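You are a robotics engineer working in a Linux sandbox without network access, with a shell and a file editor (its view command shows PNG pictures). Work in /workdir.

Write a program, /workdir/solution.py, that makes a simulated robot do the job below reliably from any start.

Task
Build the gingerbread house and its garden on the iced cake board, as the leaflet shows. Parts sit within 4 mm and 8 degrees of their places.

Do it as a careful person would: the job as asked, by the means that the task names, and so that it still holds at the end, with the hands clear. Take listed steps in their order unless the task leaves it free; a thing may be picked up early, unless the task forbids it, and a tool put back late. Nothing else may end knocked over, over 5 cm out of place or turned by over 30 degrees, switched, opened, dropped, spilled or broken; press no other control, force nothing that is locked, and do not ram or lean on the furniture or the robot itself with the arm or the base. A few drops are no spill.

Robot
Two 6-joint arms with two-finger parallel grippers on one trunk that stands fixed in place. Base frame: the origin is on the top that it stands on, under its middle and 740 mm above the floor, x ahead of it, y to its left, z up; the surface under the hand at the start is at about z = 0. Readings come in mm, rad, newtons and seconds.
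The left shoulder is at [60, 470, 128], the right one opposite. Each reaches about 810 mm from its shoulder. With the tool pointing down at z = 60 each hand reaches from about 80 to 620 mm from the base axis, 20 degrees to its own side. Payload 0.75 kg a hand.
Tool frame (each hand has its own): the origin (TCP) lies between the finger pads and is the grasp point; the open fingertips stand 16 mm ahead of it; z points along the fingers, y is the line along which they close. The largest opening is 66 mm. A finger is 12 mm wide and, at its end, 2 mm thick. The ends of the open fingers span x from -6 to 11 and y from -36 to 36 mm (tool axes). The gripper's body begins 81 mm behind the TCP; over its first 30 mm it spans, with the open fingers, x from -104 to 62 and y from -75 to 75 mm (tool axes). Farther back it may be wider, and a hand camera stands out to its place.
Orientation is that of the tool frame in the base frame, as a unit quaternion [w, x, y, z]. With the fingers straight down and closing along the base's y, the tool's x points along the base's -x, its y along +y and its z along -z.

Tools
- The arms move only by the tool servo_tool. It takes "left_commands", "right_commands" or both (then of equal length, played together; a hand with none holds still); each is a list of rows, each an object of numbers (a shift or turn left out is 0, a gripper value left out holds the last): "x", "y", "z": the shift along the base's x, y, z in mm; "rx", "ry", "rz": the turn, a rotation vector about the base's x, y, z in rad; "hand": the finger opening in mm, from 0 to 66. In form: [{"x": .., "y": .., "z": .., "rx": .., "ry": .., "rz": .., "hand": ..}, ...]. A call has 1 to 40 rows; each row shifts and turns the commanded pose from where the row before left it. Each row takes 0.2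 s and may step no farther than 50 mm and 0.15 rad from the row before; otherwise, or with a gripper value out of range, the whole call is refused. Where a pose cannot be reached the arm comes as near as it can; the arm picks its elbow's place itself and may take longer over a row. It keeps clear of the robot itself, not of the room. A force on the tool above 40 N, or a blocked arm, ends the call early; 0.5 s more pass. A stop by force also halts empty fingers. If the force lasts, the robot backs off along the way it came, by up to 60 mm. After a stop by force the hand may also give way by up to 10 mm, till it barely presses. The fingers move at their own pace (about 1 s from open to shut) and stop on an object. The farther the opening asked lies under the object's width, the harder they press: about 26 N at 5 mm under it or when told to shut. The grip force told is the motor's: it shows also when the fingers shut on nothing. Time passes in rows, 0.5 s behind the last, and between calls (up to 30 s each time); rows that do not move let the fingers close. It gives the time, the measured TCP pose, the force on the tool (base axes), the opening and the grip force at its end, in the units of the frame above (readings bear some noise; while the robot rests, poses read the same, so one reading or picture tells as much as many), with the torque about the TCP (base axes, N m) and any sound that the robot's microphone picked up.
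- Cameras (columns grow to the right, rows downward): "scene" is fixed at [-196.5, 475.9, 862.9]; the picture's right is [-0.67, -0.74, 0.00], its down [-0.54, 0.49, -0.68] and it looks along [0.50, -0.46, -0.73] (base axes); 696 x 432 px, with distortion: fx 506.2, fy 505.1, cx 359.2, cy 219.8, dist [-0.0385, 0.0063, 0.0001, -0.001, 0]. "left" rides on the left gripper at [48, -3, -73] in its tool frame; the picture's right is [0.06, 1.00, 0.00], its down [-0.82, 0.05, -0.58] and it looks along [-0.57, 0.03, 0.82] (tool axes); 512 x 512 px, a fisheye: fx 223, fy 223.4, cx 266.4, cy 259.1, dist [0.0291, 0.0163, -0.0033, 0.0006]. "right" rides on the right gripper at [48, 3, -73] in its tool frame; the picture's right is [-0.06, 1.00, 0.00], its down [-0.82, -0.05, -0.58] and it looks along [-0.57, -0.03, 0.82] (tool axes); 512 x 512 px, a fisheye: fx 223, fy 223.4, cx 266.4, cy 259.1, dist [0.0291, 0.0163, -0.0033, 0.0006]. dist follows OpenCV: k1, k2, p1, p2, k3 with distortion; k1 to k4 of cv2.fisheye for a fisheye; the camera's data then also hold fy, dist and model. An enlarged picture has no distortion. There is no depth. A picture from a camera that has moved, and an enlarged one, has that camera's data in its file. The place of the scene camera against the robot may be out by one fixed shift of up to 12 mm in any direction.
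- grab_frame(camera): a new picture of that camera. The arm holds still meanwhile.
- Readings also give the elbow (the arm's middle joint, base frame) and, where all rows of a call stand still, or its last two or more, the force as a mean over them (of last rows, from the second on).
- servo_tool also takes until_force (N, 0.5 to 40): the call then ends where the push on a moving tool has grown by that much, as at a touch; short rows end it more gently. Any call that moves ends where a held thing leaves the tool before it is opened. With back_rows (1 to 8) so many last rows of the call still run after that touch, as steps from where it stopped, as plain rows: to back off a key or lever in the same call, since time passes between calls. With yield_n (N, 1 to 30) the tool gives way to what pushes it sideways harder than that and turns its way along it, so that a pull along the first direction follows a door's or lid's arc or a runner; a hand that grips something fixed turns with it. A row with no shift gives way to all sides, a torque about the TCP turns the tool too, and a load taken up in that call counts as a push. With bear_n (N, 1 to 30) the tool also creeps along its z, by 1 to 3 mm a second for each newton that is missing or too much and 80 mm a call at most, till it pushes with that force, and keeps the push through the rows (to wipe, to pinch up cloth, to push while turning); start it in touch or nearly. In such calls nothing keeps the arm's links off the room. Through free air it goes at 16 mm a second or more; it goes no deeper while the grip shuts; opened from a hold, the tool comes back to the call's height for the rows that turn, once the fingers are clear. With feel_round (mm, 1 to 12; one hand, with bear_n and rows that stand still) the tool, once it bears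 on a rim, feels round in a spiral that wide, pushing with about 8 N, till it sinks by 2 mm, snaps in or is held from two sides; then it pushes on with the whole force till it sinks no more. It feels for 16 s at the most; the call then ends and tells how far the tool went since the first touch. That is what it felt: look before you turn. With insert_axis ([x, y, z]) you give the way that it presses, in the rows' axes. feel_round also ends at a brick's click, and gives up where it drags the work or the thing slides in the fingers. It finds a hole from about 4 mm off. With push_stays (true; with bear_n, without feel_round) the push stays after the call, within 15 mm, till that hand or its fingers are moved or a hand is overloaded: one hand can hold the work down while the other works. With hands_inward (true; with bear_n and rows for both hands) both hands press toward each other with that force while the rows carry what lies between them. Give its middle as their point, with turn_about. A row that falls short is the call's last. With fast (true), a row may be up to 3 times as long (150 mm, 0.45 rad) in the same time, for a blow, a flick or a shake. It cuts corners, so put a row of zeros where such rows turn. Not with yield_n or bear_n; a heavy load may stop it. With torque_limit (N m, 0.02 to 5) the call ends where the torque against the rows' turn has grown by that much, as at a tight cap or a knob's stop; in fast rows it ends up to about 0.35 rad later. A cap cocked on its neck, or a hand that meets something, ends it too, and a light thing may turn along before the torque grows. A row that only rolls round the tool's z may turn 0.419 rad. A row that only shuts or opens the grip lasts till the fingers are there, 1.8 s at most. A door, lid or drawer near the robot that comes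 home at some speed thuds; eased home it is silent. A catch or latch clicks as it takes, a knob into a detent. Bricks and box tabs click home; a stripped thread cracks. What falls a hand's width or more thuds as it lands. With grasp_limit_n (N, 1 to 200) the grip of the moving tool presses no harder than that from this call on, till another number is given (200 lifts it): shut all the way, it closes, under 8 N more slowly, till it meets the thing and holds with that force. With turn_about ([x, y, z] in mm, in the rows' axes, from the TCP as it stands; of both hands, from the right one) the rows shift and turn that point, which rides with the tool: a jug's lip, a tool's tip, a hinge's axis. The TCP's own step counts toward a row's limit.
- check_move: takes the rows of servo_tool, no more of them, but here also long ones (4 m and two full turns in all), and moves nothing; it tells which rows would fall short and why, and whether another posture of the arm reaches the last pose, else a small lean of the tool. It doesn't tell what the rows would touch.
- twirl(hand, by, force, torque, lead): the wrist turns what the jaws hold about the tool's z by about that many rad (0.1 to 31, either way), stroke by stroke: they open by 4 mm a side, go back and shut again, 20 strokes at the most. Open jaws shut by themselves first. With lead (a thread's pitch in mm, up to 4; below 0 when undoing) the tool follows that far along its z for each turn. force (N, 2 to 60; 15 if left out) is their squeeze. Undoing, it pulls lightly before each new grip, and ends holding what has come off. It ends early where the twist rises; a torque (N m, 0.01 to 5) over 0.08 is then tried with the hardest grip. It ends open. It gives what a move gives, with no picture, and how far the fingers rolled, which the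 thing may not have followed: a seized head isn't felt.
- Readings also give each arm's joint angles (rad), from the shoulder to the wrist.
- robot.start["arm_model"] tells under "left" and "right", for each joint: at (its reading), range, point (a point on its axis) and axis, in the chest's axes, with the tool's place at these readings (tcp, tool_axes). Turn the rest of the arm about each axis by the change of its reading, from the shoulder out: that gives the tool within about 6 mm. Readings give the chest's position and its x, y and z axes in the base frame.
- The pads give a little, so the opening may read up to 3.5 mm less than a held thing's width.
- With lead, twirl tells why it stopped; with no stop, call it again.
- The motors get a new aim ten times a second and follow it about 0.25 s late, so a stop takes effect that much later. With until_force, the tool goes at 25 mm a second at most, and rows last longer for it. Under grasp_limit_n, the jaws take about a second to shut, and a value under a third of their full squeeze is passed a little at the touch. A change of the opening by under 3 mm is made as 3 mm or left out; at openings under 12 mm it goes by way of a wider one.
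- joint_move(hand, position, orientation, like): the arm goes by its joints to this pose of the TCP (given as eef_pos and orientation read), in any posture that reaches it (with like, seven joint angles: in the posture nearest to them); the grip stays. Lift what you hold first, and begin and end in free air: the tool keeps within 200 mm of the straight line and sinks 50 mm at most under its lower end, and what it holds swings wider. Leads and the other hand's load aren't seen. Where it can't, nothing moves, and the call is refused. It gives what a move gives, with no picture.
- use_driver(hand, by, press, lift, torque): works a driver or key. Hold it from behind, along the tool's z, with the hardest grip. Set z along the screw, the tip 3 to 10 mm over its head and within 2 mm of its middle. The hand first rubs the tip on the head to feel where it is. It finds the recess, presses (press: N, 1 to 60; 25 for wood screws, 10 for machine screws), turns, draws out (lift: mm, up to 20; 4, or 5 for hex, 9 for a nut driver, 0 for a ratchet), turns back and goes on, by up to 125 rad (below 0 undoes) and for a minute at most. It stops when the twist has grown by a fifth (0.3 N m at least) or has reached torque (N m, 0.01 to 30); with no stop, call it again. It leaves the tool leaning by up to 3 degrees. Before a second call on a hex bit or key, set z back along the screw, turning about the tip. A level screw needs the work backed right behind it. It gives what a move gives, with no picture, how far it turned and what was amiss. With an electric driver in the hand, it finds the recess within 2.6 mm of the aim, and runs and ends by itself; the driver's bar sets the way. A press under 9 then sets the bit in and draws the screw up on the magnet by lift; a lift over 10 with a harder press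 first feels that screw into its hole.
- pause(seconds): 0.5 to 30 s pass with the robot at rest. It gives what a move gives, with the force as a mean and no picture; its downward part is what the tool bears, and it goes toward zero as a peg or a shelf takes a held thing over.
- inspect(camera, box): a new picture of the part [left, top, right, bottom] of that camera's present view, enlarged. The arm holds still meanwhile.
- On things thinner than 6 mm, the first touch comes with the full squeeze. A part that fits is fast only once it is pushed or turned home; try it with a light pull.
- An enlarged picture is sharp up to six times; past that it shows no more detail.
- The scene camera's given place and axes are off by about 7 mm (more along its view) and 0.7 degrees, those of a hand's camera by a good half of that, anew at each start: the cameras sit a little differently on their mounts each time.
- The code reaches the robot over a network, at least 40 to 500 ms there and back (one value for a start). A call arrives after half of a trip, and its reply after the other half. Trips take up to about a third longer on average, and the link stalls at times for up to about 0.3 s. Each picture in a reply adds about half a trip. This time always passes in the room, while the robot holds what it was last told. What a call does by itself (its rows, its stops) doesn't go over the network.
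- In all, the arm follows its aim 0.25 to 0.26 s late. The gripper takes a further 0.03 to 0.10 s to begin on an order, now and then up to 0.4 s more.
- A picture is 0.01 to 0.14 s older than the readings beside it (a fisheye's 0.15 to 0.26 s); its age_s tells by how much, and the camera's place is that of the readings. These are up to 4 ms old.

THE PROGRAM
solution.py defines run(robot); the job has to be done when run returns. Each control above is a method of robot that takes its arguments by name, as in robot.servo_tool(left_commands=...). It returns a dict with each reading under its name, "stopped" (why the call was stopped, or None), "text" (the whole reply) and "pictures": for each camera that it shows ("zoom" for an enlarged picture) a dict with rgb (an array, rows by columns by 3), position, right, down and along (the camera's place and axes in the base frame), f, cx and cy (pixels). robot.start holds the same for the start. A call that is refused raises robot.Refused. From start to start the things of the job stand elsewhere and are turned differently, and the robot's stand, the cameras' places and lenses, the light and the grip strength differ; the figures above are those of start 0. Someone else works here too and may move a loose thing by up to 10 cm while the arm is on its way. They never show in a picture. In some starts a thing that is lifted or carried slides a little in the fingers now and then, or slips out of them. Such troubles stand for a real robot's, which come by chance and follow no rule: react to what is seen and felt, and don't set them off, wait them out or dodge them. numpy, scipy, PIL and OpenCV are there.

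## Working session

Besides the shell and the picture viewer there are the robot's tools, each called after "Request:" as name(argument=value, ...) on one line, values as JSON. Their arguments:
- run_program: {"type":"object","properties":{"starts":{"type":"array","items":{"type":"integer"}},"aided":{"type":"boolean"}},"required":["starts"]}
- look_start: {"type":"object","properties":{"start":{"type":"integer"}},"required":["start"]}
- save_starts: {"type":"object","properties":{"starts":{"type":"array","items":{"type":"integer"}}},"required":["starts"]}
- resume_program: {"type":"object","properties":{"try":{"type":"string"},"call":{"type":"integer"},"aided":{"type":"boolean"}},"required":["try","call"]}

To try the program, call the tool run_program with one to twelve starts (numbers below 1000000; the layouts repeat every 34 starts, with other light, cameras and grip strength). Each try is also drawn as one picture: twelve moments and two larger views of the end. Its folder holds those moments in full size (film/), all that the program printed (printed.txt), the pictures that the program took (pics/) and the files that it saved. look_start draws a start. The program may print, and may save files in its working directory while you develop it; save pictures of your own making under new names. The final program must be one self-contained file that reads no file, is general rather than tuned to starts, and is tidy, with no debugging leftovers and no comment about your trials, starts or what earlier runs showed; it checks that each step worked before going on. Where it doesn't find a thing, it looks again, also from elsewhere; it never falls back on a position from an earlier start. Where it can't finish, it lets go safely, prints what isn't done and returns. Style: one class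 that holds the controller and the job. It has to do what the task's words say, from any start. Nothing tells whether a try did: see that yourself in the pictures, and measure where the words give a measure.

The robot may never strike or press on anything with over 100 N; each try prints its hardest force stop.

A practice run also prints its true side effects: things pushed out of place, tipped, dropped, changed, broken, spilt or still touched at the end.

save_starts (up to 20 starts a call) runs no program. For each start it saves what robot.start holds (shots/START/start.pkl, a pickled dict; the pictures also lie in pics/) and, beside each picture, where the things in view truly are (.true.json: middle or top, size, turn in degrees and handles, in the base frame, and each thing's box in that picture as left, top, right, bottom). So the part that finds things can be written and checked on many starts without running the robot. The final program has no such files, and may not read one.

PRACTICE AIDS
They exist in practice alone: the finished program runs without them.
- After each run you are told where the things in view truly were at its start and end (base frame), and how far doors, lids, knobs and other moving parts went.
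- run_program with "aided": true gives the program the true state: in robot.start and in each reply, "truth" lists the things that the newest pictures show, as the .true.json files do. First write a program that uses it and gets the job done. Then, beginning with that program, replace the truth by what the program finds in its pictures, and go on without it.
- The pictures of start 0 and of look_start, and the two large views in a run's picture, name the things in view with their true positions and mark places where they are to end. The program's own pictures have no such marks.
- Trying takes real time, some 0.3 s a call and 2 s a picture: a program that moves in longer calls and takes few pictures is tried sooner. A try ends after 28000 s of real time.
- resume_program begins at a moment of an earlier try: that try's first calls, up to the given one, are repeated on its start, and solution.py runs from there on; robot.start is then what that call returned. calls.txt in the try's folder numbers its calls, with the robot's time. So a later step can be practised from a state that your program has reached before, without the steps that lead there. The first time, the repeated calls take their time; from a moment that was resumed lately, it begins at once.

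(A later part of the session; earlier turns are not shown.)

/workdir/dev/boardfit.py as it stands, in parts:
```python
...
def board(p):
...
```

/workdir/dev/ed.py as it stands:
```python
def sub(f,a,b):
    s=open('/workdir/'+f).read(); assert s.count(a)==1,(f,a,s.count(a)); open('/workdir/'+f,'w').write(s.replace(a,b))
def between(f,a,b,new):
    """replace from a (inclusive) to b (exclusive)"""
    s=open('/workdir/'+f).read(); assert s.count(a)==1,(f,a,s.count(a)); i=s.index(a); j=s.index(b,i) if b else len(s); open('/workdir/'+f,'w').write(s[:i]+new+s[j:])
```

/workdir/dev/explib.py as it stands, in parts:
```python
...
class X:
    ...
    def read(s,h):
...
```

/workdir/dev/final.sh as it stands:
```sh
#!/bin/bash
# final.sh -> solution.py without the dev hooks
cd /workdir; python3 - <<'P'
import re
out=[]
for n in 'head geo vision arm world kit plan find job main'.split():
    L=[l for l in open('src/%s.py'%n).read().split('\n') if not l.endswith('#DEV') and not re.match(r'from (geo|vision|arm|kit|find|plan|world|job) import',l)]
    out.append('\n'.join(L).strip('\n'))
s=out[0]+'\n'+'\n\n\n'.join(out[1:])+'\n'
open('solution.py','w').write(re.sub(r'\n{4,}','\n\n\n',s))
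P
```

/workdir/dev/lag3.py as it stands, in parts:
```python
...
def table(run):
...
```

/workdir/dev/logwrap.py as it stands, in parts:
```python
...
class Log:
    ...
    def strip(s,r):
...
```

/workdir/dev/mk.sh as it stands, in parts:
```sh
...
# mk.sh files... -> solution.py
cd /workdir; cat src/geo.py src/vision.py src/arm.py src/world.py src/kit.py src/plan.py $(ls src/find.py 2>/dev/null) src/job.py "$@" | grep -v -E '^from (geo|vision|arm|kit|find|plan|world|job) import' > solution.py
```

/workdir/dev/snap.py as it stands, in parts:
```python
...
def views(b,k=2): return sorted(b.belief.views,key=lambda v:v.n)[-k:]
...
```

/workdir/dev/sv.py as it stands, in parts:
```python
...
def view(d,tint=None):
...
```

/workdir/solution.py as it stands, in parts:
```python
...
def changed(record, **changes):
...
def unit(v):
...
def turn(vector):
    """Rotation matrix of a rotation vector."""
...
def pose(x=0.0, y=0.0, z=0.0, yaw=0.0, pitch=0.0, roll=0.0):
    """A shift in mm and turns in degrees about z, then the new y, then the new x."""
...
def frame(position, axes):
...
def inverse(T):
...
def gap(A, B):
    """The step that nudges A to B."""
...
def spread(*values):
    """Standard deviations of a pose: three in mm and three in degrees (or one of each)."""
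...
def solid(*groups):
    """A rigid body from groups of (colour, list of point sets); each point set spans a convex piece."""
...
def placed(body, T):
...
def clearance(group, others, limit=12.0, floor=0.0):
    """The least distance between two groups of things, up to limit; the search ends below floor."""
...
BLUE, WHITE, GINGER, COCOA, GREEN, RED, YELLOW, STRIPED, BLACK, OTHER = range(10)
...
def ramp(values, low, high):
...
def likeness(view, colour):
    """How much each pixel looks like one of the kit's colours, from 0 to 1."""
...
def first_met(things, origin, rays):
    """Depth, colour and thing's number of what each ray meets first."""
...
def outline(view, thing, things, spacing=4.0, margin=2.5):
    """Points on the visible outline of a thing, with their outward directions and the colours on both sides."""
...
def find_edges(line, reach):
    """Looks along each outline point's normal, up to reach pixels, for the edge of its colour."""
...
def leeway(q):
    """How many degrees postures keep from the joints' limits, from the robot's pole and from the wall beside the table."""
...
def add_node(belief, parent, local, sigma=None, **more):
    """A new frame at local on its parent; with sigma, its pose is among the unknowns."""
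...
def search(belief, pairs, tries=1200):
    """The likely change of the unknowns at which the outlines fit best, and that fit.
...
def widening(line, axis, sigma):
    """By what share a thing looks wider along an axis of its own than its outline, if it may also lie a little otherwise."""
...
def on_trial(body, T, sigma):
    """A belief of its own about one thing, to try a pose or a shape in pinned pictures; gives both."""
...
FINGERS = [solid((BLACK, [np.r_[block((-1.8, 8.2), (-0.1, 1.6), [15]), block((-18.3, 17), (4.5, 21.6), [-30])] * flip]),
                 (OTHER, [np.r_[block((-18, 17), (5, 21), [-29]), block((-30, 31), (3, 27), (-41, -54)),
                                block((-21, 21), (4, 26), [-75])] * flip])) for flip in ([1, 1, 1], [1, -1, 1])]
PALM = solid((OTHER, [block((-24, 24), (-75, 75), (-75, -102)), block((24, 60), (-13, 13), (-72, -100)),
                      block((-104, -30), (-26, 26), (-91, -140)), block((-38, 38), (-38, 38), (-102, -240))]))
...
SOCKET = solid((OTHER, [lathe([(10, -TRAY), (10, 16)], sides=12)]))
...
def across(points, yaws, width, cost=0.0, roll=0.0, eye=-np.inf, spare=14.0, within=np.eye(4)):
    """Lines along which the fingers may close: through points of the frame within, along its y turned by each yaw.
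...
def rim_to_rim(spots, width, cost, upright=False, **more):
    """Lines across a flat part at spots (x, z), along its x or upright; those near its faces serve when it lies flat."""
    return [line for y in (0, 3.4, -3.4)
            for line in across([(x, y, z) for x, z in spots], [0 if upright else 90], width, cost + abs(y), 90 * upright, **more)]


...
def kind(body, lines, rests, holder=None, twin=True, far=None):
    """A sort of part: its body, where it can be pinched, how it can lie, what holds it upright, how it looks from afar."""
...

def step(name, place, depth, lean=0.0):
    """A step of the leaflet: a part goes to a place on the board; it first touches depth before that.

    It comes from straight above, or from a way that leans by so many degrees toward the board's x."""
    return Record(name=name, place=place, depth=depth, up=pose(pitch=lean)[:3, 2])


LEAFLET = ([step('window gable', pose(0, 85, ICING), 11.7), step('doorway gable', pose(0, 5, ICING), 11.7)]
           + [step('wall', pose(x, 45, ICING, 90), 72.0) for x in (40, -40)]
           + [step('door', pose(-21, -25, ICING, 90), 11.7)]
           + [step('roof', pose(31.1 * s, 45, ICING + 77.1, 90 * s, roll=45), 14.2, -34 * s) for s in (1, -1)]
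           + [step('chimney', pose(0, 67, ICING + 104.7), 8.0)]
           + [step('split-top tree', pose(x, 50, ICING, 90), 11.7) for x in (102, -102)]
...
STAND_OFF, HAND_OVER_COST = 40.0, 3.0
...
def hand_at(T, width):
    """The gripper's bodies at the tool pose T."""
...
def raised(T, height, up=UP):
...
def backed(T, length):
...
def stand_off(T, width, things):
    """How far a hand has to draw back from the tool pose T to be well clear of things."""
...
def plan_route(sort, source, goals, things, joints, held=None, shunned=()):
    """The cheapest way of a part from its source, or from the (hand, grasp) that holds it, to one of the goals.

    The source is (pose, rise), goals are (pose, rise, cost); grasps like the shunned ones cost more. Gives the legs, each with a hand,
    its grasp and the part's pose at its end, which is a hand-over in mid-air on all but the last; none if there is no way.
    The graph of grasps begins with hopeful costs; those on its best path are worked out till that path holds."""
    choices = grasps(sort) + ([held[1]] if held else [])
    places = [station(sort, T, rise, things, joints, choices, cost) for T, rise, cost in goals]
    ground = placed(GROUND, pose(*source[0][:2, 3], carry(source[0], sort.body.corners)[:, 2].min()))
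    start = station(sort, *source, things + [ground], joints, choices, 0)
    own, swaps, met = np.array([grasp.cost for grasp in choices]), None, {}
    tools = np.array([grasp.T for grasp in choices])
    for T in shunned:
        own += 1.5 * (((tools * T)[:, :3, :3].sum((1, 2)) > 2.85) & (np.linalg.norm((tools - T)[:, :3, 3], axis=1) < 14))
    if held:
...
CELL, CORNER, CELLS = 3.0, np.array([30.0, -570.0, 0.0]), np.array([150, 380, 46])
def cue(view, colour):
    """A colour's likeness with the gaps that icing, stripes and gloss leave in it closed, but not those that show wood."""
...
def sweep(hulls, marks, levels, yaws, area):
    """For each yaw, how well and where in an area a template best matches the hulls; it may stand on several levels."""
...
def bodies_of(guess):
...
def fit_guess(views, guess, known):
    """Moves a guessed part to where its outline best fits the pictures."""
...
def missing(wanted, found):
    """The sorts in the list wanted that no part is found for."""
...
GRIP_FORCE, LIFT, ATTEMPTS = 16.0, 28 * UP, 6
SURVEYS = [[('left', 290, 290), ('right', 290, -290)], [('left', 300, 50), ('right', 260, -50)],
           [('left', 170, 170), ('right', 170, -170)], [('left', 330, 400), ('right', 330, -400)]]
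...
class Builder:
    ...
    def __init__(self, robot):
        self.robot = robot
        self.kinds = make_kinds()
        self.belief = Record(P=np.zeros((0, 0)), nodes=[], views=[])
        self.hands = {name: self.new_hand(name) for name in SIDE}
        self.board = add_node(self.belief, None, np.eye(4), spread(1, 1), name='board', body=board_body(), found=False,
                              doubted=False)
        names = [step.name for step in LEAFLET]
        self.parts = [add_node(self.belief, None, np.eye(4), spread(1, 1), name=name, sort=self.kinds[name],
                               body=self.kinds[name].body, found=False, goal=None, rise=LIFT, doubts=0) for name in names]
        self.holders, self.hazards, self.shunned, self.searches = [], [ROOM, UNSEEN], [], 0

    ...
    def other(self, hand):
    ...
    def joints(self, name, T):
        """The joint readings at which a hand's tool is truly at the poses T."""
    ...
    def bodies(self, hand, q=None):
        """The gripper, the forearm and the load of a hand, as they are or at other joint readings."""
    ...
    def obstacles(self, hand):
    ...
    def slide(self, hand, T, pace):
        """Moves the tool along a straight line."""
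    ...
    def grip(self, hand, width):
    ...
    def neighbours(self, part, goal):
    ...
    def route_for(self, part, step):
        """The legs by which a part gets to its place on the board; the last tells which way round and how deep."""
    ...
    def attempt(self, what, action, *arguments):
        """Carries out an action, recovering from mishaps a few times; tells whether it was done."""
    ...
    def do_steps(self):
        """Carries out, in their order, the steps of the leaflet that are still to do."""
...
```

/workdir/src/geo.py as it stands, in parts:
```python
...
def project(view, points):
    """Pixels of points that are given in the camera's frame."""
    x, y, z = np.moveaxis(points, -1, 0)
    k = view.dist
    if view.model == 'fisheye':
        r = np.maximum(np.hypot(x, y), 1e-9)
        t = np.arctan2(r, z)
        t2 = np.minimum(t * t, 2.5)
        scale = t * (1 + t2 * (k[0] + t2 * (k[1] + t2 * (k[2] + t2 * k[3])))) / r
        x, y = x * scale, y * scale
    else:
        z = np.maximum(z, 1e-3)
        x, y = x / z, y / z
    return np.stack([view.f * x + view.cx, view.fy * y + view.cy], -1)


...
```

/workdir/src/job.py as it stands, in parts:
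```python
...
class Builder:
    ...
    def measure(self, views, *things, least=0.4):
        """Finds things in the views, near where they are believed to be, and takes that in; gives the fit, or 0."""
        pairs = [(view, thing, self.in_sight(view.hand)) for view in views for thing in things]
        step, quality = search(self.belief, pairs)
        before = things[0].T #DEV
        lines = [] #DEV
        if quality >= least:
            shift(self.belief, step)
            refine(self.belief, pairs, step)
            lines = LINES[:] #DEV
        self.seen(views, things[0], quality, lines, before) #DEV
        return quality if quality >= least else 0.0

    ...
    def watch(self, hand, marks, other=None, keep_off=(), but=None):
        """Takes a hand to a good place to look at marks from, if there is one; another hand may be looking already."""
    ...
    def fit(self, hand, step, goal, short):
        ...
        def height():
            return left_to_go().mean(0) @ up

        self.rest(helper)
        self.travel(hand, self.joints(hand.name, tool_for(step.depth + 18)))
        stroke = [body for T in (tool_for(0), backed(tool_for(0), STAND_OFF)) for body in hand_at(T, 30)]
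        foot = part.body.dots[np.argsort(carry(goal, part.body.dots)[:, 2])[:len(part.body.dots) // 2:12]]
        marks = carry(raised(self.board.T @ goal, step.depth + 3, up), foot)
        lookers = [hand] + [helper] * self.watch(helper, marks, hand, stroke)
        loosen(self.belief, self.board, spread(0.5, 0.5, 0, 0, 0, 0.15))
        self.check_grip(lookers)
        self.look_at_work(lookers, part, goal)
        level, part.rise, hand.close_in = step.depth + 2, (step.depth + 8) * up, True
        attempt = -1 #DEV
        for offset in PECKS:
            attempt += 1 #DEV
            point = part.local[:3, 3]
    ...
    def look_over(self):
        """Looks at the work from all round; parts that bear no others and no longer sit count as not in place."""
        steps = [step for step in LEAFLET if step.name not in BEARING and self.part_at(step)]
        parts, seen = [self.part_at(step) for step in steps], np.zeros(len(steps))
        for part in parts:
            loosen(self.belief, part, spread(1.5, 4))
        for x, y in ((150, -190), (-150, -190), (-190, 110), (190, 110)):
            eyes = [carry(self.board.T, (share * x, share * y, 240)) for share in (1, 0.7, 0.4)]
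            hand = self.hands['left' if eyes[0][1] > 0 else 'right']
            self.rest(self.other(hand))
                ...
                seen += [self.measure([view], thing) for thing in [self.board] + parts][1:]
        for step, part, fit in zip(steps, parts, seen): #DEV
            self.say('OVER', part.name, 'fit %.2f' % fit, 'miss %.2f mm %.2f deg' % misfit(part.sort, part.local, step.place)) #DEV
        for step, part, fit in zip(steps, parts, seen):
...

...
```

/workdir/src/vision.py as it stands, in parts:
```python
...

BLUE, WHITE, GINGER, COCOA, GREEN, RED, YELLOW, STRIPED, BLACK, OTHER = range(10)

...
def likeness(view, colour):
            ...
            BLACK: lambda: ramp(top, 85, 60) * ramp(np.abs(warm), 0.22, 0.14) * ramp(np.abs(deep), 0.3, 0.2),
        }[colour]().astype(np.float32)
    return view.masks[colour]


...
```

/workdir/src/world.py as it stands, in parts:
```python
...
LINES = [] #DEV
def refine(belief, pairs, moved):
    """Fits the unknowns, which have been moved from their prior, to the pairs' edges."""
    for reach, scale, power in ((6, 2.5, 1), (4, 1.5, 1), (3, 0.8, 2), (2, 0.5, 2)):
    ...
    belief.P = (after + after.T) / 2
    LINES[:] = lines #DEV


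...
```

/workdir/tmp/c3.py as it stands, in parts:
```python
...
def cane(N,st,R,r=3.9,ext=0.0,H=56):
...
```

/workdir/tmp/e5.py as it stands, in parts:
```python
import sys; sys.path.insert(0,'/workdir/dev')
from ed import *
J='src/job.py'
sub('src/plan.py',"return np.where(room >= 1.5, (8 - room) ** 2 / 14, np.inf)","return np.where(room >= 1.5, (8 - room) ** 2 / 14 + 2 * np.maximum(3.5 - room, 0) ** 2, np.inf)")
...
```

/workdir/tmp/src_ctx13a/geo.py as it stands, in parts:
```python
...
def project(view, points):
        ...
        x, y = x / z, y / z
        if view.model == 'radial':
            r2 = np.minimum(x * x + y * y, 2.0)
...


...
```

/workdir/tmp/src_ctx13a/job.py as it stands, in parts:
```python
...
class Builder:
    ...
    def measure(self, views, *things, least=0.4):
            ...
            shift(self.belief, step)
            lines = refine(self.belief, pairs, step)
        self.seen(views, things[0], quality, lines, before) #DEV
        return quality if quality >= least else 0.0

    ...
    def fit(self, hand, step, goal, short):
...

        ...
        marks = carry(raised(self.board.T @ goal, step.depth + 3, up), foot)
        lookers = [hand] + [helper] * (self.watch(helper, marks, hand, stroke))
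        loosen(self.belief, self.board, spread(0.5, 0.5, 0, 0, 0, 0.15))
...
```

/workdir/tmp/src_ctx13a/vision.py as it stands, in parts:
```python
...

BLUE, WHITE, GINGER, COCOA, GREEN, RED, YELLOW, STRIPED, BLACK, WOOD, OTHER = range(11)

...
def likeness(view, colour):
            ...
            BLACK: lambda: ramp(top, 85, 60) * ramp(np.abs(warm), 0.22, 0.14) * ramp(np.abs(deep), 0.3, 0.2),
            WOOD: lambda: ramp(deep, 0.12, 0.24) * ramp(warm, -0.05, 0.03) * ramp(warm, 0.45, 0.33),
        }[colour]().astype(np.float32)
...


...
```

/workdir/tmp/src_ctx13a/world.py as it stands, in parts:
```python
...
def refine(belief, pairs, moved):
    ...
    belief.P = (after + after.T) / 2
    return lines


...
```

```bash
cd /workdir && cp -r src tmp/src_ctx13a && cat > tmp/e1.py <<'P'
import sys; sys.path.insert(0,'/workdir/dev')
from ed import *
sub('src/job.py',"""        for step, part, fit in zip(steps, parts, seen):
            self.say('OVER'""","""        for step, part, fit in zip(steps, parts, seen): #DEV
            self.say('OVER'""")
sub('src/job.py',"""            lines = refine(self.belief, pairs, step)
""","""            refine(self.belief, pairs, step)
            lines = LINES[:] #DEV
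""")
sub('src/world.py',"""def refine(belief, pairs, moved):
    \"\"\"Fits the unknowns, which have been moved from their prior, to the pairs' edges; gives the outlines.\"\"\"""","""LINES = [] #DEV
def refine(belief, pairs, moved):
    \"\"\"Fits the unknowns, which have been moved from their prior, to the pairs' edges.\"\"\"""")
sub('src/world.py',"    return lines\n","    LINES[:] = lines #DEV\n")
between('src/geo.py',"        if view.model == 'radial':","    return np.stack([view.f * x","")
sub('src/vision.py',"BLACK, WOOD, OTHER = range(11)","BLACK, OTHER = range(10)")
between('src/vision.py',"            WOOD: lambda","        }[colour]","")
sub('src/job.py',"[helper] * (self.watch(helper, marks, hand, stroke))","[helper] * self.watch(helper, marks, hand, stroke)")
P
python3 tmp/e1.py && grep -n "WOOD\|radial" src/*.py dev/*.py | head; dev/final.sh && python3 -c "
import ast;s=open('solution.py').read();ast.parse(s);print(len(s.split('\n')))
for i,l in enumerate(s.split('\n'),1):
    if len(l)>120: print(i,len(l),l.strip()[:60])"
```

```text
dev/cam.py:16:        if m=='radial':
dev/vision_old.py:5:BLUE, WHITE, GINGER, COCOA, GREEN, RED, YELLOW, STRIPED, BLACK, WOOD, OTHER = range(11)
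dev/vision_old.py:38:            WOOD: lambda: ramp(deep, 0.12, 0.24) * ramp(warm, -0.05, 0.03) * ramp(warm, 0.45, 0.33),
2210
419 121 """Of the pixels that tell a thing at T from one where it is
480 123 """How many degrees postures keep from the joints' limits, f
623 128 """For the edges found on an outline: how they move as the t
647 125 """By what share a thing looks wider along an axis of its ow
777 126 return [Record(T=within @ pose(*point, yaw, roll=roll), widt
782 121 """Lines across a flat part at spots (x, z), along its x or 
784 130 for line in across([(x, y, z) for x, z in spots], [0 if upri
802 123 """A sort of part: its body, where it can be pinched, how it
806 130 return Record(body=body, far=far or body, colours=colours, l
846 125 'cane': kind(cane, across([(3.3, 0, 63.7), (11.1, 0, 67), (0
882 123 return [placed(body, T @ frame((0, y, 0), np.eye(3))) for bo
895 127 return next((back for back in (STAND_OFF, 52, 64) if clearan
918 121 grasp.fits = all(clearance(hand_at(backed(grasp.T, back), wi
923 129 """The cost of holding a part with the tool poses: by their 
951 121 return Record(sort=sort, part=part, rise=rise, things=things
1010 135 The source is (pose, rise), goals are (pose, rise, cost); gr
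1011 123 its grasp and the part's pose at its end, which is a hand-ov
1020 121 own += 1.5 * (((tools * T)[:, :3, :3].sum((1, 2)) > 2.85) & 
1123 126 """Places around some marks, best first by how near and unhi
1143 123 """A colour's likeness with the gaps that icing, stripes and
1146 128 mask = np.float32(ramp(likeness(view, colour) * (ramp(np.log
1151 122 view.masks['cue', colour] = np.float32(np.maximum(mask, clos
1156 125 """A hand camera's picture, taken to lie where it now is bel
1191 123 """For each cell, how far the pictures agree that it has a c
1200 126 """For each colour, weighted points within a body's pieces o
1222 122 scores += np.array([hulls[colour].take(cells + int(level / C
1233 124 return max(sweep({BLUE: shares}, marks, [0], range(0, 360, 3
1237 125 """The likeliest parts that stand or lie in an area of the h
1247 127 found.append(Record(score=scores[j] * (1.2 if k == 0 else 1)
1268 132 found = [Record(score=scores[k], sort=sort, T=frame(places[k
1281 127 trial, part = on_trial(guess.sort.far, guess.T, spread(3, 3,
1310 124 others += [changed(best, T=pose(*best.T[:3, 3], yaw) @ pose(
1319 125 fitted = [fit_guess(views, guess, known + [body for other in
1428 122 body=self.kinds[name].body, found=False, goal=None, rise=LIF
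1560 121 """Goes to a posture by a way that keeps clear of everything
1565 121 if clearance(self.bodies(hand), self.obstacles(hand), 8) >= 
1670 123 """Measures a part that may have tipped, or swung round betw
1678 129 fits = [search(*self.trial(views, part, part.T @ inverse(par
1692 124 """A belief of its own about a copy of a part at T, and the 
1698 132 """Makes sure by the hands' last pictures that a part does n
1708 122 """Pictures of a part, and of more points; a hand that holds
1718 125 share = min(share * (1 + widening(find_edges(outline(*pair),
1723 132 """Takes a hand's camera to eye, facing some marks, if it ge
1727 128 hidden = np.array([np.isfinite(first_met(hand_at(T, hand.wid
1731 138 if leeway(q) > 4 and hidden[k] < 0.2 and clearance(self.bodi
1758 132 for name, x, y, z in (('left', 250, 130, 310), ('right', 250
1777 121 """Looks at the board and at the fingers from several postur
1810 132 expected = [Record(sort=part.sort, T=part.T, holder=next((ea
1825 128 if not missing([part.sort for part in loose if name in (None
1856 132 shift_mm, turn_rad = np.linalg.norm(gap(backed(hand.tool.T, 
1899 123 width = next((width for width in np.arange(hand.grasp.openin
1904 129 self.slide(hand, backed(hand.tool.T, stand_off(hand.tool.T, 
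1953 124 (a, at), (b, to) = ((p - p.mean(0), p.mean(0)) for p in (np.
1963 122 return [other for other in self.neighbours(part, goal) if ot
1966 122 """Allows that the parts which a part joins have been pushed
2060 125 goals = [(raised(self.board.T @ goal, short, up), (step.dept
2103 126 routes = [(self.route_for(part, step), part) for part in [pa
2201 126 if self.attempt('getting ready', self.get_ready) and self.do
```

```bash
cd /workdir && cat dev/fake.py | head -120
```

```text
"""kinematic stand-in robot, no pictures of worth: only to catch hangs and crashes"""
import sys,pickle,signal,faulthandler,os
sys.path[:0]=['/workdir']
W='/workdir/tmp/fake'+sys.argv[1]; os.makedirs(W,exist_ok=True); os.chdir(W)
faulthandler.dump_traceback_later(int(sys.argv[2]),exit=True)
import solution as S, numpy as np, json
from solution import *
s=int(sys.argv[1]); st=pickle.load(open(f'/workdir/shots/{s}/start.pkl','rb')); tr={}
for c in ('scene','left','right'):
    d=json.load(open(f'/workdir/shots/{s}/pics/000_{c}.true.json'))
    for t in (d if isinstance(d,list) else d['things']): tr[(t['name'],tuple(t['centre']))]=t
st['truth']=list(tr.values())
FR=float(sys.argv[3]) if len(sys.argv)>3 else 1.0
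class R:
    Refused=EOFError; start=st
    def __init__(s): s.T={h:read_pose(st,h) for h in SIDE}; s.w={h:66. for h in SIDE}; s.M={h:inverse(s.T[h])@as_view(st['pictures'][h]).read for h in SIDE}
    def rub(s,h):
        if not hasattr(s,'q'): s.q={k:backward(k,read_pose(st,k)) for k in SIDE}
        c=backward(h,s.T[h]); a,b=friction_lag(h,c,1/.8*FR),friction_lag(h,c,-1/.8*FR); s.q[h]=np.clip(s.q[h],c+a,c+b)
    def real(s,h): s.rub(h); return forward(h,s.q[h])
    def reply(s):
        r={'stopped':None,'text':'','left_ft_force':[0,0,0],'right_ft_force':[0,0,0]}
        for h in SIDE:
            x,y,z,w=Rotation.from_matrix(s.real(h)[:3,:3]).as_quat(); r.update({h+'_eef_pos':s.real(h)[:3,3],h+'_orientation':[w,x,y,z],h+'_width':s.w[h]})
        return r
    def joint_move(s,hand,position,orientation,like): s.T[hand]=read_pose({'a_eef_pos':position,'a_orientation':orientation},'a'); return s.reply()
    def servo_tool(s,**k):
        for h in SIDE:
            for row in k.get(h+'_commands',[]): s.T[h]=nudged(s.T[h],np.array([row.get(a,0) for a in ROW_KEYS],float)); s.rub(h); s.w[h]=row.get('hand',s.w[h]) or S.LASTW[0]
        return s.reply()
    def grab_frame(s,camera,box=None):
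        C=s.real(camera)@s.M[camera]; p=dict(st['pictures'][camera],position=C[:3,3],right=C[:3,0],down=C[:3,1],along=C[:3,2]); return {'pictures':{camera:p,'zoom':p},'stopped':None}
    inspect=grab_frame
S.snap=lambda *a:None; S.lead=lambda *a:(0,0); S.watchdog=lambda s:None; S.Builder.dump_survey=lambda *a:None
S.LASTW=[6]; _rf=S.Builder.reach_for
def rf(self,hand,part,grasp): S.LASTW[0]=grasp.width; return _rf(self,hand,part,grasp)
S.Builder.reach_for=rf
def measure(self,views,*things,least=0.4): return 0.9
S.Builder.measure=measure; S.white_in=lambda *a:np.ones(3)
tb=[t for t in st['truth'] if 'board' in t['name']][0]
S.find_board=lambda v,b:pose(*tb['centre'][:2],0,tb['yaw'])
def fp(views,wanted,known,expected=(),astray=None):
    out=[]; wanted=list(wanted); byname={}
    for t in st['truth']+[dict(name='chimney',centre=[150,-200,0],yaw=20),dict(name='lollipop',centre=[285,-394,0],yaw=90)]:
        n=NAMES.get(t['name'],t['name']); k=S.KINDS.get(n)
        if k is not None and any(k is w for w in wanted):
            del wanted[[k is w for w in wanted].index(True)]
            T=pose(*t['centre'][:2],0 if n=='chimney' else 10 if n!='roof' else max(0,t['centre'][2]-12),t['yaw'])
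            out.append(Record(sort=k,T=T@pose(-11) if n=='cane' else T,holder=k.holder,score=1,gain=1,size=1,sure=True))
    return out
S.find_parts=fp; S.KINDS=make_kinds(); S.make_kinds=lambda:S.KINDS
S.fixed=lambda v:v
S.run(R())
```

```bash
cd /workdir && awk 'length>120 && !/#DEV$/ {print FILENAME":"FNR": "$0}' src/*.py
```

```text
src/arm.py:51:     """How many degrees postures keep from the joints' limits, from the robot's pole and from the wall beside the table."""
src/find.py:14:     """A colour's likeness with the gaps that icing, stripes and gloss leave in it closed, but not those that show wood."""
src/find.py:17:         mask = np.float32(ramp(likeness(view, colour) * (ramp(np.log(r / g), 0.12, 0.3) if colour == STRIPED else 1), 0.1, 0.5))
src/find.py:22:         view.masks['cue', colour] = np.float32(np.maximum(mask, closed) * (1 - cue(view, RED) if colour == GINGER else 1))
src/find.py:27:     """A hand camera's picture, taken to lie where it now is believed to, with the cells that it shows beside the fingers."""
src/find.py:62:     """For each cell, how far the pictures agree that it has a colour; those in which known things hide it count little."""
src/find.py:71:     """For each colour, weighted points within a body's pieces of it and just around them; the body rests at T, over floor."""
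src/find.py:93:             scores += np.array([hulls[colour].take(cells + int(level / CELL), mode='clip') @ weights for level in levels])
src/find.py:104:     return max(sweep({BLUE: shares}, marks, [0], range(0, 360, 3), blue > 0.75 * blue.max()), key=lambda match: match[0])[1]
src/find.py:108:     """The likeliest parts that stand or lie in an area of the hulls, each sort and way of resting in its different turns."""
src/find.py:118:                     found.append(Record(score=scores[j] * (1.2 if k == 0 else 1), sort=sort, T=poses[j] @ rest, holder=holder))
src/find.py:139:         found = [Record(score=scores[k], sort=sort, T=frame(places[k], axes[k].T) @ pose(*-sort.centre), holder=None) for k in kept]
src/find.py:152:     trial, part = on_trial(guess.sort.far, guess.T, spread(3, 3, 2, 1.5, 1.5, 3) if guess.holder else spread(4, 4, 4, 4, 4, 6))
src/find.py:181:         others += [changed(best, T=pose(*best.T[:3, 3], yaw) @ pose(*-best.T[:3, 3]) @ best.T) for yaw in range(0, 180, 30)]
src/find.py:190:     fitted = [fit_guess(views, guess, known + [body for other in guesses if other is not guess for body in bodies_of(other)])
src/job.py:71:                                body=self.kinds[name].body, found=False, goal=None, rise=LIFT, doubts=0) for name in names]
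src/job.py:205:         """Goes to a posture by a way that keeps clear of everything; a hand that is hemmed in first goes straight up."""
src/job.py:210:             if clearance(self.bodies(hand), self.obstacles(hand), 8) >= 8 or leeway(self.joints(hand.name, higher)) < -4:
src/job.py:322:         """Measures a part that may have tipped, or swung round between the fingers or on its foot; gives the fit, or 0."""
src/job.py:330:         fits = [search(*self.trial(views, part, part.T @ inverse(part.local) @ local, spread(3, 7)), 300)[1] for local in swings]
src/job.py:344:         """A belief of its own about a copy of a part at T, and the pairs by which to search for that copy in some views."""
src/job.py:350:         """Makes sure by the hands' last pictures that a part does not lie end for end, if its ends differ or it has fallen over."""
src/job.py:361:         """Pictures of a part, and of more points; a hand that holds it finds out how far it gives between the fingers."""
src/job.py:371:                     share = min(share * (1 + widening(find_edges(outline(*pair), reach), axis, 0.4 / hand.grasp.width)), 1.0)
src/job.py:377:         """Takes a hand's camera to eye, facing some marks, if it gets there freely; its last joint may be asked to be near roll."""
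src/job.py:381:         hidden = np.array([np.isfinite(first_met(hand_at(T, hand.width)[:2], eye, unit(marks - eye))[0]).mean() for T in tools])
src/job.py:385:             if leeway(q) > 4 and hidden[k] < 0.2 and clearance(self.bodies(hand, q), self.obstacles(hand) + list(keep_off), 25, 25) >= 25:
src/job.py:412:         for name, x, y, z in (('left', 250, 130, 310), ('right', 250, -130, 310), ('left', 340, 40, 350), ('right', 200, -40, 350)):
src/job.py:431:         """Looks at the board and at the fingers from several postures, which shows the arm's and the camera's errors."""
src/job.py:465:         expected = [Record(sort=part.sort, T=part.T, holder=next((each.body for each in self.holders if each.parent is part), None))
src/job.py:481:             if not missing([part.sort for part in loose if name in (None, part.name)], [each for each in guessed if each.sure]):
src/job.py:513:             shift_mm, turn_rad = np.linalg.norm(gap(backed(hand.tool.T, -23 if back else 23 - first), target).reshape(2, 3), axis=1)
src/job.py:558:             width = next((width for width in np.arange(hand.grasp.opening if part else min(hand.width + 15, 66), least, -2)
src/job.py:563:         self.slide(hand, backed(hand.tool.T, stand_off(hand.tool.T, hand.width, [each for each in self.parts if each.found])), 6)
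src/job.py:612:         (a, at), (b, to) = ((p - p.mean(0), p.mean(0)) for p in (np.array(points) * [1, 1, 0], np.array(moved) * [1, 1, 0]))
src/job.py:622:         return [other for other in self.neighbours(part, goal) if other.doubts and not self.neighbours(other, other.goal)]
src/job.py:625:         """Allows that the parts which a part joins have been pushed aside or have sprung back; one alone leans easily."""
src/job.py:725:         goals = [(raised(self.board.T @ goal, short, up), (step.depth + 10 - short) * up, short / 4) for goal, short in ends]
src/job.py:768:         routes = [(self.route_for(part, step), part) for part in [part for part in free if part.parent] or free if part.found]
src/job.py:871:         if self.attempt('getting ready', self.get_ready) and self.do_steps() and self.attempt('looking over', self.look_over):
src/kit.py:98:     return [Record(T=within @ pose(*point, yaw, roll=roll), width=width, opening=min(width + spare, 66.0), cost=cost, eye=eye)
src/kit.py:103:     """Lines across a flat part at spots (x, z), along its x or upright; those near its faces serve when it lies flat."""
src/kit.py:105:             for line in across([(x, y, z) for x, z in spots], [0 if upright else 90], width, cost + abs(y), 90 * upright, **more)]
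src/kit.py:123:     """A sort of part: its body, where it can be pinched, how it can lie, what holds it upright, how it looks from afar."""
src/kit.py:127:     return Record(body=body, far=far or body, colours=colours, lines=lines, rests=rests, holder=holder, grasps=None, templates={},
src/kit.py:167:         'cane': kind(cane, across([(3.3, 0, 63.7), (11.1, 0, 67), (0, 0, 55)], [0], 8) + rim_to_rim([(0, 22), (0, 38)], 8, 2)
src/plan.py:15:     return [placed(body, T @ frame((0, y, 0), np.eye(3))) for body, y in zip(FINGERS + [PALM], (width / 2, -width / 2, 0))]
src/plan.py:28:     return next((back for back in (STAND_OFF, 52, 64) if clearance(hand_at(backed(T, back), width), things, 13, 13) >= 13), 76)
src/plan.py:51:         grasp.fits = all(clearance(hand_at(backed(grasp.T, back), width), part, 1, 0.7) >= 0.7 for back, width in stages)
src/plan.py:56:     """The cost of holding a part with the tool poses: by their tilt, the part's leverage, the joints' limits and the stretch."""
src/plan.py:84:     return Record(sort=sort, part=part, rise=rise, things=things, choices=choices, costs=costs, room=room, checked=set())
src/plan.py:143:     The source is (pose, rise), goals are (pose, rise, cost); grasps like the shunned ones cost more. Gives the legs, each with a hand,
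src/plan.py:144:     its grasp and the part's pose at its end, which is a hand-over in mid-air on all but the last; none if there is no way.
src/plan.py:153:         own += 1.5 * (((tools * T)[:, :3, :3].sum((1, 2)) > 2.85) & (np.linalg.norm((tools - T)[:, :3, 3], axis=1) < 14))
src/plan.py:256:     """Places around some marks, best first by how near and unhidden they are, and by what they add to another hand's view."""
src/vision.py:184:     """Of the pixels that tell a thing at T from one where it is believed: how many more speak for T, and their count."""
src/world.py:123:     """For the edges found on an outline: how they move as the thing shifts and turns, how far off they lie, and their noise."""
src/world.py:147:     """By what share a thing looks wider along an axis of its own than its outline, if it may also lie a little otherwise."""
```

```bash
cd /workdir && cat > tmp/e2.py <<'P'
import sys; sys.path.insert(0,'/workdir/dev')
from ed import *
A,F,J,K,PL,V,W=['src/%s.py'%n for n in 'arm find job kit plan vision world'.split()]
sub(A,"How many degrees postures keep from the joints' limits, from the robot's pole and from the wall beside the table.","How many degrees postures keep from the joints' limits, the robot's pole and the wall beside the table.")
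sub(F,"A colour's likeness with the gaps that icing, stripes and gloss leave in it closed, but not those that show wood.","A colour's likeness, with the gaps closed that icing, stripes and gloss leave, but not those that show wood.")
sub(F,"""        mask = np.float32(ramp(likeness(view, colour) * (ramp(np.log(r / g), 0.12, 0.3) if colour == STRIPED else 1), 0.1, 0.5))
""","""        like = likeness(view, colour) * (ramp(np.log(r / g), 0.12, 0.3) if colour == STRIPED else 1)
        mask = np.float32(ramp(like, 0.1, 0.5))
""")
sub(F,"""        view.masks['cue', colour] = np.float32(np.maximum(mask, closed) * (1 - cue(view, RED) if colour == GINGER else 1))
""","""        mask = np.maximum(mask, closed) * (1 - cue(view, RED) if colour == GINGER else 1)
        view.masks['cue', colour] = np.float32(mask)
""")
sub(F,"A hand camera's picture, taken to lie where it now is believed to, with the cells that it shows beside the fingers.","A hand camera's picture, pinned where it is believed to lie, with the cells that it shows beside the fingers.")
sub(F,"For each cell, how far the pictures agree that it has a colour; those in which known things hide it count little.","For each cell, how far the pictures agree that it has a colour; where known things hide it they count little.")
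sub(F,"For each colour, weighted points within a body's pieces of it and just around them; the body rests at T, over floor.","For each colour, weighted points over floor within a body's pieces of it and just around them, as it rests at T.")
sub(F,"""            scores += np.array([hulls[colour].take(cells + int(level / CELL), mode='clip') @ weights for level in levels])
""","""            scores += np.array([hulls[colour].take(cells + int(level / CELL), mode='clip') @ weights
                                for level in levels])
""")
sub(F,"""    return max(sweep({BLUE: shares}, marks, [0], range(0, 360, 3), blue > 0.75 * blue.max()), key=lambda match: match[0])[1]
""","""    matches = sweep({BLUE: shares}, marks, [0], range(0, 360, 3), blue > 0.75 * blue.max())
    return max(matches, key=lambda match: match[0])[1]
""")
sub(F,"The likeliest parts that stand or lie in an area of the hulls, each sort and way of resting in its different turns.","The likeliest parts that stand or lie in an area of the hulls, of each sort, way of resting and turn.")
sub(F,"""                    found.append(Record(score=scores[j] * (1.2 if k == 0 else 1), sort=sort, T=poses[j] @ rest, holder=holder))
""","""                    score = scores[j] * (1.2 if k == 0 else 1)
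                    found.append(Record(score=score, sort=sort, T=poses[j] @ rest, holder=holder))
""")
sub(F,"""        found = [Record(score=scores[k], sort=sort, T=frame(places[k], axes[k].T) @ pose(*-sort.centre), holder=None) for k in kept]
""","""        found = [Record(score=scores[k], sort=sort, T=frame(places[k], axes[k].T) @ pose(*-sort.centre), holder=None)
                 for k in kept]
""")
sub(F,"""    trial, part = on_trial(guess.sort.far, guess.T, spread(3, 3, 2, 1.5, 1.5, 3) if guess.holder else spread(4, 4, 4, 4, 4, 6))
""","""    sigma = spread(3, 3, 2, 1.5, 1.5, 3) if guess.holder else spread(4, 4, 4, 4, 4, 6)
    trial, part = on_trial(guess.sort.far, guess.T, sigma)
""")
sub(F,"""        others += [changed(best, T=pose(*best.T[:3, 3], yaw) @ pose(*-best.T[:3, 3]) @ best.T) for yaw in range(0, 180, 30)]
""","""        others += [changed(best, T=pose(*best.T[:3, 3], yaw) @ pose(*-best.T[:3, 3]) @ best.T)
                   for yaw in range(0, 180, 30)]
""")
sub(F,"""    fitted = [fit_guess(views, guess, known + [body for other in guesses if other is not guess for body in bodies_of(other)])
              for guess in guesses]
""","""    fitted = []
    for guess in guesses:
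        others = [body for other in guesses if other is not guess for body in bodies_of(other)]
        fitted.append(fit_guess(views, guess, known + others))
""")
between(J,"        names = [step.name for step in LEAFLET]\n","        self.holders, self.hazards, self.shunned","""        self.parts = [add_node(self.belief, None, np.eye(4), spread(1, 1), name=step.name, sort=self.kinds[step.name],
                               body=self.kinds[step.name].body, found=False, goal=None, rise=LIFT, doubts=0)
                      for step in LEAFLET]
""")
sub(J,"Goes to a posture by a way that keeps clear of everything; a hand that is hemmed in first goes straight up.","Goes to a posture by a way that keeps clear of everything; a hand that is hemmed in first goes up.")
sub(J,"""            if clearance(self.bodies(hand), self.obstacles(hand), 8) >= 8 or leeway(self.joints(hand.name, higher)) < -4:
""","""            hemmed_in = clearance(self.bodies(hand), self.obstacles(hand), 8) < 8
            if not hemmed_in or leeway(self.joints(hand.name, higher)) < -4:
""")
sub(J,"Measures a part that may have tipped, or swung round between the fingers or on its foot; gives the fit, or 0.","Measures a part that may have tipped, or swung round in the fingers or on its foot; gives the fit, or 0.")
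sub(J,"""        fits = [search(*self.trial(views, part, part.T @ inverse(part.local) @ local, spread(3, 7)), 300)[1] for local in swings]
""","""        base = part.T @ inverse(part.local)
        fits = [search(*self.trial(views, part, base @ local, spread(3, 7)), 300)[1] for local in swings]
""")
sub(J,"A belief of its own about a copy of a part at T, and the pairs by which to search for that copy in some views.","A belief of its own about a copy of a part at T, and the pairs by which to search for it in some views.")
sub(J,"Makes sure by the hands' last pictures that a part does not lie end for end, if its ends differ or it has fallen over.","Checks in the hands' last pictures that a part with unlike ends, or a fallen one, is the right way round.")
sub(J,"Pictures of a part, and of more points; a hand that holds it finds out how far it gives between the fingers.","Pictures of a part, and of more points; a hand that holds it finds out how far it gives in the grip.")
sub(J,"""                    share = min(share * (1 + widening(find_edges(outline(*pair), reach), axis, 0.4 / hand.grasp.width)), 1.0)
""","""                    wider = widening(find_edges(outline(*pair), reach), axis, 0.4 / hand.grasp.width)
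                    share = min(share * (1 + wider), 1.0)
""")
sub(J,"Takes a hand's camera to eye, facing some marks, if it gets there freely; its last joint may be asked to be near roll.","Takes a hand's camera to eye, facing some marks, if it gets there freely; its last joint keeps near roll.")
sub(J,"""        hidden = np.array([np.isfinite(first_met(hand_at(T, hand.width)[:2], eye, unit(marks - eye))[0]).mean() for T in tools])
""","""        rays, things = unit(marks - eye), self.obstacles(hand) + list(keep_off)
        hidden = np.array([np.isfinite(first_met(hand_at(T, hand.width)[:2], eye, rays)[0]).mean() for T in tools])
""")
sub(J,"clearance(self.bodies(hand, q), self.obstacles(hand) + list(keep_off), 25, 25) >= 25:","clearance(self.bodies(hand, q), things, 25, 25) >= 25:")
sub(J,"""        for name, x, y, z in (('left', 250, 130, 310), ('right', 250, -130, 310), ('left', 340, 40, 350), ('right', 200, -40, 350)):
""","""        for name, x, y, z in OVERVIEWS:
""")
sub(J,"SURVEYS = [[","OVERVIEWS = [('left', 250, 130, 310), ('right', 250, -130, 310), ('left', 340, 40, 350), ('right', 200, -40, 350)]\nSURVEYS = [[")
sub(J,"Looks at the board and at the fingers from several postures, which shows the arm's and the camera's errors.","Looks at the board and the fingers from several postures, which shows the arm's and the camera's errors.")
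sub(J,"""        expected = [Record(sort=part.sort, T=part.T, holder=next((each.body for each in self.holders if each.parent is part), None))
                    for part in loose if part.found]
""","""        holders = {id(holder.parent): holder.body for holder in self.holders}
        expected = [Record(sort=part.sort, T=part.T, holder=holders.get(id(part))) for part in loose if part.found]
""")
sub(J,"""            if not missing([part.sort for part in loose if name in (None, part.name)], [each for each in guessed if each.sure]):
""","""            wanted = [part.sort for part in loose if name in (None, part.name)]
            if not missing(wanted, [guess for guess in guessed if guess.sure]):
""")
sub(J,"""            shift_mm, turn_rad = np.linalg.norm(gap(backed(hand.tool.T, -23 if back else 23 - first), target).reshape(2, 3), axis=1)
            if shift_mm > 25 or turn_rad > 0.35:
""","""            swerve = gap(backed(hand.tool.T, -23 if back else 23 - first), target)
            if np.linalg.norm(swerve[:3]) > 25 or np.linalg.norm(swerve[3:]) > 0.35:
""")
sub(J,"""            width = next((width for width in np.arange(hand.grasp.opening if part else min(hand.width + 15, 66), least, -2)
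""","""            most = hand.grasp.opening if part else min(hand.width + 15, 66)
            width = next((width for width in np.arange(most, least, -2)
""")
sub(J,"""        self.slide(hand, backed(hand.tool.T, stand_off(hand.tool.T, hand.width, [each for each in self.parts if each.found])), 6)
""","""        back = stand_off(hand.tool.T, hand.width, [each for each in self.parts if each.found])
        self.slide(hand, backed(hand.tool.T, back), 6)
""")
sub(J,"""        (a, at), (b, to) = ((p - p.mean(0), p.mean(0)) for p in (np.array(points) * [1, 1, 0], np.array(moved) * [1, 1, 0]))
""","""        (a, at), (b, to) = ((p - p.mean(0), p.mean(0)) for p in np.array([points, moved]) * [1, 1, 0])
""")
sub(J,"""        return [other for other in self.neighbours(part, goal) if other.doubts and not self.neighbours(other, other.goal)]
""","""        return [other for other in self.neighbours(part, goal)
                if other.doubts and not self.neighbours(other, other.goal)]
""")
sub(J,"Allows that the parts which a part joins have been pushed aside or have sprung back; one alone leans easily.","Allows that the parts which a part joins were pushed aside or have sprung back; one alone leans easily.")
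sub(J,"""        goals = [(raised(self.board.T @ goal, short, up), (step.depth + 10 - short) * up, short / 4) for goal, short in ends]
""","""        goals = [(raised(self.board.T @ goal, short, up), (step.depth + 10 - short) * up, short / 4)
                 for goal, short in ends]
""")
sub(J,"""        routes = [(self.route_for(part, step), part) for part in [part for part in free if part.parent] or free if part.found]
""","""        begun = [part for part in free if part.parent]
        routes = [(self.route_for(part, step), part) for part in begun or free if part.found]
""")
sub(J,"""        if self.attempt('getting ready', self.get_ready) and self.do_steps() and self.attempt('looking over', self.look_over):
""","""        built = self.attempt('getting ready', self.get_ready) and self.do_steps()
        if built and self.attempt('looking over', self.look_over):
""")
sub(K,"""    return [Record(T=within @ pose(*point, yaw, roll=roll), width=width, opening=min(width + spare, 66.0), cost=cost, eye=eye)
""","""    opening = min(width + spare, 66.0)
    return [Record(T=within @ pose(*point, yaw, roll=roll), width=width, opening=opening, cost=cost, eye=eye)
""")
sub(K,"Lines across a flat part at spots (x, z), along its x or upright; those near its faces serve when it lies flat.","Lines across a flat part at spots (x, z), along its x or upright; those near its faces serve as it lies flat.")
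sub(K,"""    return [line for y in (0, 3.4, -3.4)
            for line in across([(x, y, z) for x, z in spots], [0 if upright else 90], width, cost + abs(y), 90 * upright, **more)]
""","""    yaw, roll = (0, 90) if upright else (90, 0)
    return [line for y in (0, 3.4, -3.4)
            for line in across([(x, y, z) for x, z in spots], [yaw], width, cost + abs(y), roll, **more)]
""")
sub(K,"A sort of part: its body, where it can be pinched, how it can lie, what holds it upright, how it looks from afar.","A sort of part: its body, where it can be pinched, how it can lie, what holds it upright, its look from afar.")
sub(K,"""    return Record(body=body, far=far or body, colours=colours, lines=lines, rests=rests, holder=holder, grasps=None, templates={},
                  centre=size @ body.middles / size.sum(), twins=[pose(), pose(yaw=180)] if twin else [pose()],
""","""    return Record(body=body, far=far or body, colours=colours, lines=lines, rests=rests, holder=holder,
                  grasps=None, templates={}, centre=size @ body.middles / size.sum(),
                  twins=[pose(), pose(yaw=180)] if twin else [pose()],
""")
between(K,"        'cane': kind(cane, across(","\n\n\ndef step","""        'cane': kind(cane, across([(3.3, 0, 63.7), (11.1, 0, 67), (0, 0, 55)], [0], 8)
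                     + rim_to_rim([(0, 22), (0, 38)], 8, 2) + across([(0, 0, 30), (0, 0, 45)], round_about, 8, 1.5),
                     flat + [pose(roll=-90)], SOCKET, twin=False, far=solid((STRIPED, cane.clouds)))}""")
sub(PL,"""    return [placed(body, T @ frame((0, y, 0), np.eye(3))) for body, y in zip(FINGERS + [PALM], (width / 2, -width / 2, 0))]
""","""    return [placed(body, T @ frame((0, y, 0), np.eye(3)))
            for body, y in zip(FINGERS + [PALM], (width / 2, -width / 2, 0))]
""")
sub(PL,"""    return next((back for back in (STAND_OFF, 52, 64) if clearance(hand_at(backed(T, back), width), things, 13, 13) >= 13), 76)
""","""    return next((back for back in (STAND_OFF, 52, 64)
                 if clearance(hand_at(backed(T, back), width), things, 13, 13) >= 13), 76)
""")
sub(PL,"""        grasp.fits = all(clearance(hand_at(backed(grasp.T, back), width), part, 1, 0.7) >= 0.7 for back, width in stages)
""","""        grasp.fits = all(clearance(hand_at(backed(grasp.T, back), width), part, 1, 0.7) >= 0.7
                         for back, width in stages)
""")
sub(PL,"The cost of holding a part with the tool poses: by their tilt, the part's leverage, the joints' limits and the stretch.","The cost of holding a part at tool poses: by their tilt, its leverage, the joints' limits and the stretch.")
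sub(PL,"""    return Record(sort=sort, part=part, rise=rise, things=things, choices=choices, costs=costs, room=room, checked=set())
""","""    return Record(sort=sort, part=part, rise=rise, things=things, choices=choices, costs=costs, room=room,
                  checked=set())
""")
between(PL,"    The source is (pose, rise), goals","    choices = grasps(sort)","""    The source is (pose, rise), goals are (pose, rise, cost); grasps like the shunned ones cost more.
    Gives the legs, each with a hand, its grasp and the part's pose at its end, which is a hand-over in mid-air on all
    but the last; none if there is no way. The graph of grasps begins with hopeful costs; those on its best path are
    worked out till that path holds.\"\"\"
""")
sub(PL,"""        own += 1.5 * (((tools * T)[:, :3, :3].sum((1, 2)) > 2.85) & (np.linalg.norm((tools - T)[:, :3, 3], axis=1) < 14))
""","""        parallel = (tools * T)[:, :3, :3].sum((1, 2)) > 2.85
        own += 1.5 * (parallel & (np.linalg.norm((tools - T)[:, :3, 3], axis=1) < 14))
""")
sub(PL,"Places around some marks, best first by how near and unhidden they are, and by what they add to another hand's view.","Places around some marks, best first by how near and unhidden they are and what they add to another hand's view.")
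sub(V,"Of the pixels that tell a thing at T from one where it is believed: how many more speak for T, and their count.","Of the pixels that tell a thing at T from one where it is believed: how many more speak for T, and all.")
sub(W,"For the edges found on an outline: how they move as the thing shifts and turns, how far off they lie, and their noise.","For the edges found on an outline: how they move with the thing, how far off they lie, and their noise.")
sub(W,"By what share a thing looks wider along an axis of its own than its outline, if it may also lie a little otherwise.","By what share a thing looks wider than its outline along an axis of its own, if it may also lie a little off.")
P
python3 tmp/e2.py && awk 'length>120 && !/#DEV$/ {print FILENAME":"FNR": "length" "$0}' src/*.py; dev/final.sh; cat > dev/unused.py <<'P'
import ast,collections,builtins
s=open('/workdir/solution.py').read(); t=ast.parse(s)
loads=collections.Counter(n.id for n in ast.walk(t) if isinstance(n,ast.Name) and isinstance(n.ctx,ast.Load))
attrs=collections.Counter(n.attr for n in ast.walk(t) if isinstance(n,ast.Attribute) and isinstance(n.ctx,ast.Load))
top=set()
for n in t.body:
    if isinstance(n,(ast.FunctionDef,ast.ClassDef)): top.add(n.name)
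    elif isinstance(n,ast.Assign): top|={x.id for a in n.targets for x in ast.walk(a) if isinstance(x,ast.Name)}
    elif isinstance(n,(ast.Import,ast.ImportFrom)): top|={a.asname or a.name for a in n.names}
print('unused top',[n for n in top if not loads[n]])
for c in [n for n in t.body if isinstance(n,ast.ClassDef)]:
    ms={m.name for m in c.body if isinstance(m,ast.FunctionDef)}
    print(c.name,'unused methods',[m for m in ms if not attrs[m]])
    used={n.attr for n in ast.walk(c) if isinstance(n,ast.Attribute) and isinstance(n.value,ast.Name) and n.value.id=='self' and isinstance(n.ctx,ast.Load)}
    sets={n.attr for n in ast.walk(c) if isinstance(n,ast.Attribute) and isinstance(n.value,ast.Name) and n.value.id=='self' and isinstance(n.ctx,ast.Store)}
    print('undefined self.',used-ms-sets)
fs=[n for n in t.body if isinstance(n,ast.FunctionDef)]+[m for c in t.body if isinstance(c,ast.ClassDef) for m in c.body if isinstance(m,ast.FunctionDef)]
for f in fs:
    st={n.id for n in ast.walk(f) if isinstance(n,ast.Name) and isinstance(n.ctx,ast.Store)}|{a.arg for a in ast.walk(f) if isinstance(a,ast.arg)}|{n.name for n in ast.walk(f) if isinstance(n,(ast.FunctionDef,ast.ExceptHandler)) and n is not f and n.name}
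    ld={n.id for n in ast.walk(f) if isinstance(n,ast.Name) and isinstance(n.ctx,ast.Load)}
    if st-ld-{'_'}: print(f.name,'unused',st-ld-{'_'})
    if ld-st-top-set(dir(builtins)): print(f.name,'UNDEFINED',ld-st-top-set(dir(builtins)))
kw={k.arg for n in ast.walk(t) if isinstance(n,ast.Call) and getattr(n.func,'id','') in('Record','add_node','changed') for k in n.keywords if k.arg}
print('unread fields',[k for k in kw if not attrs[k]])
P
python3 dev/unused.py
```

```text
src/find.py:73: 122     """For each colour, weighted points over floor within a body's pieces of it and just around them, as it rests at T."""
src/plan.py:262: 122     """Places around some marks, best first by how near and unhidden they are and what they add to another hand's view."""
unused top ['heading', 'run']
Builder unused methods ['__init__']
undefined self. set()
outline unused {'which'}
tool_at unused {'self'}
bodies unused {'self'}
leg unused {'self', 'hand'}
around unused {'self'}
unread fields []
```

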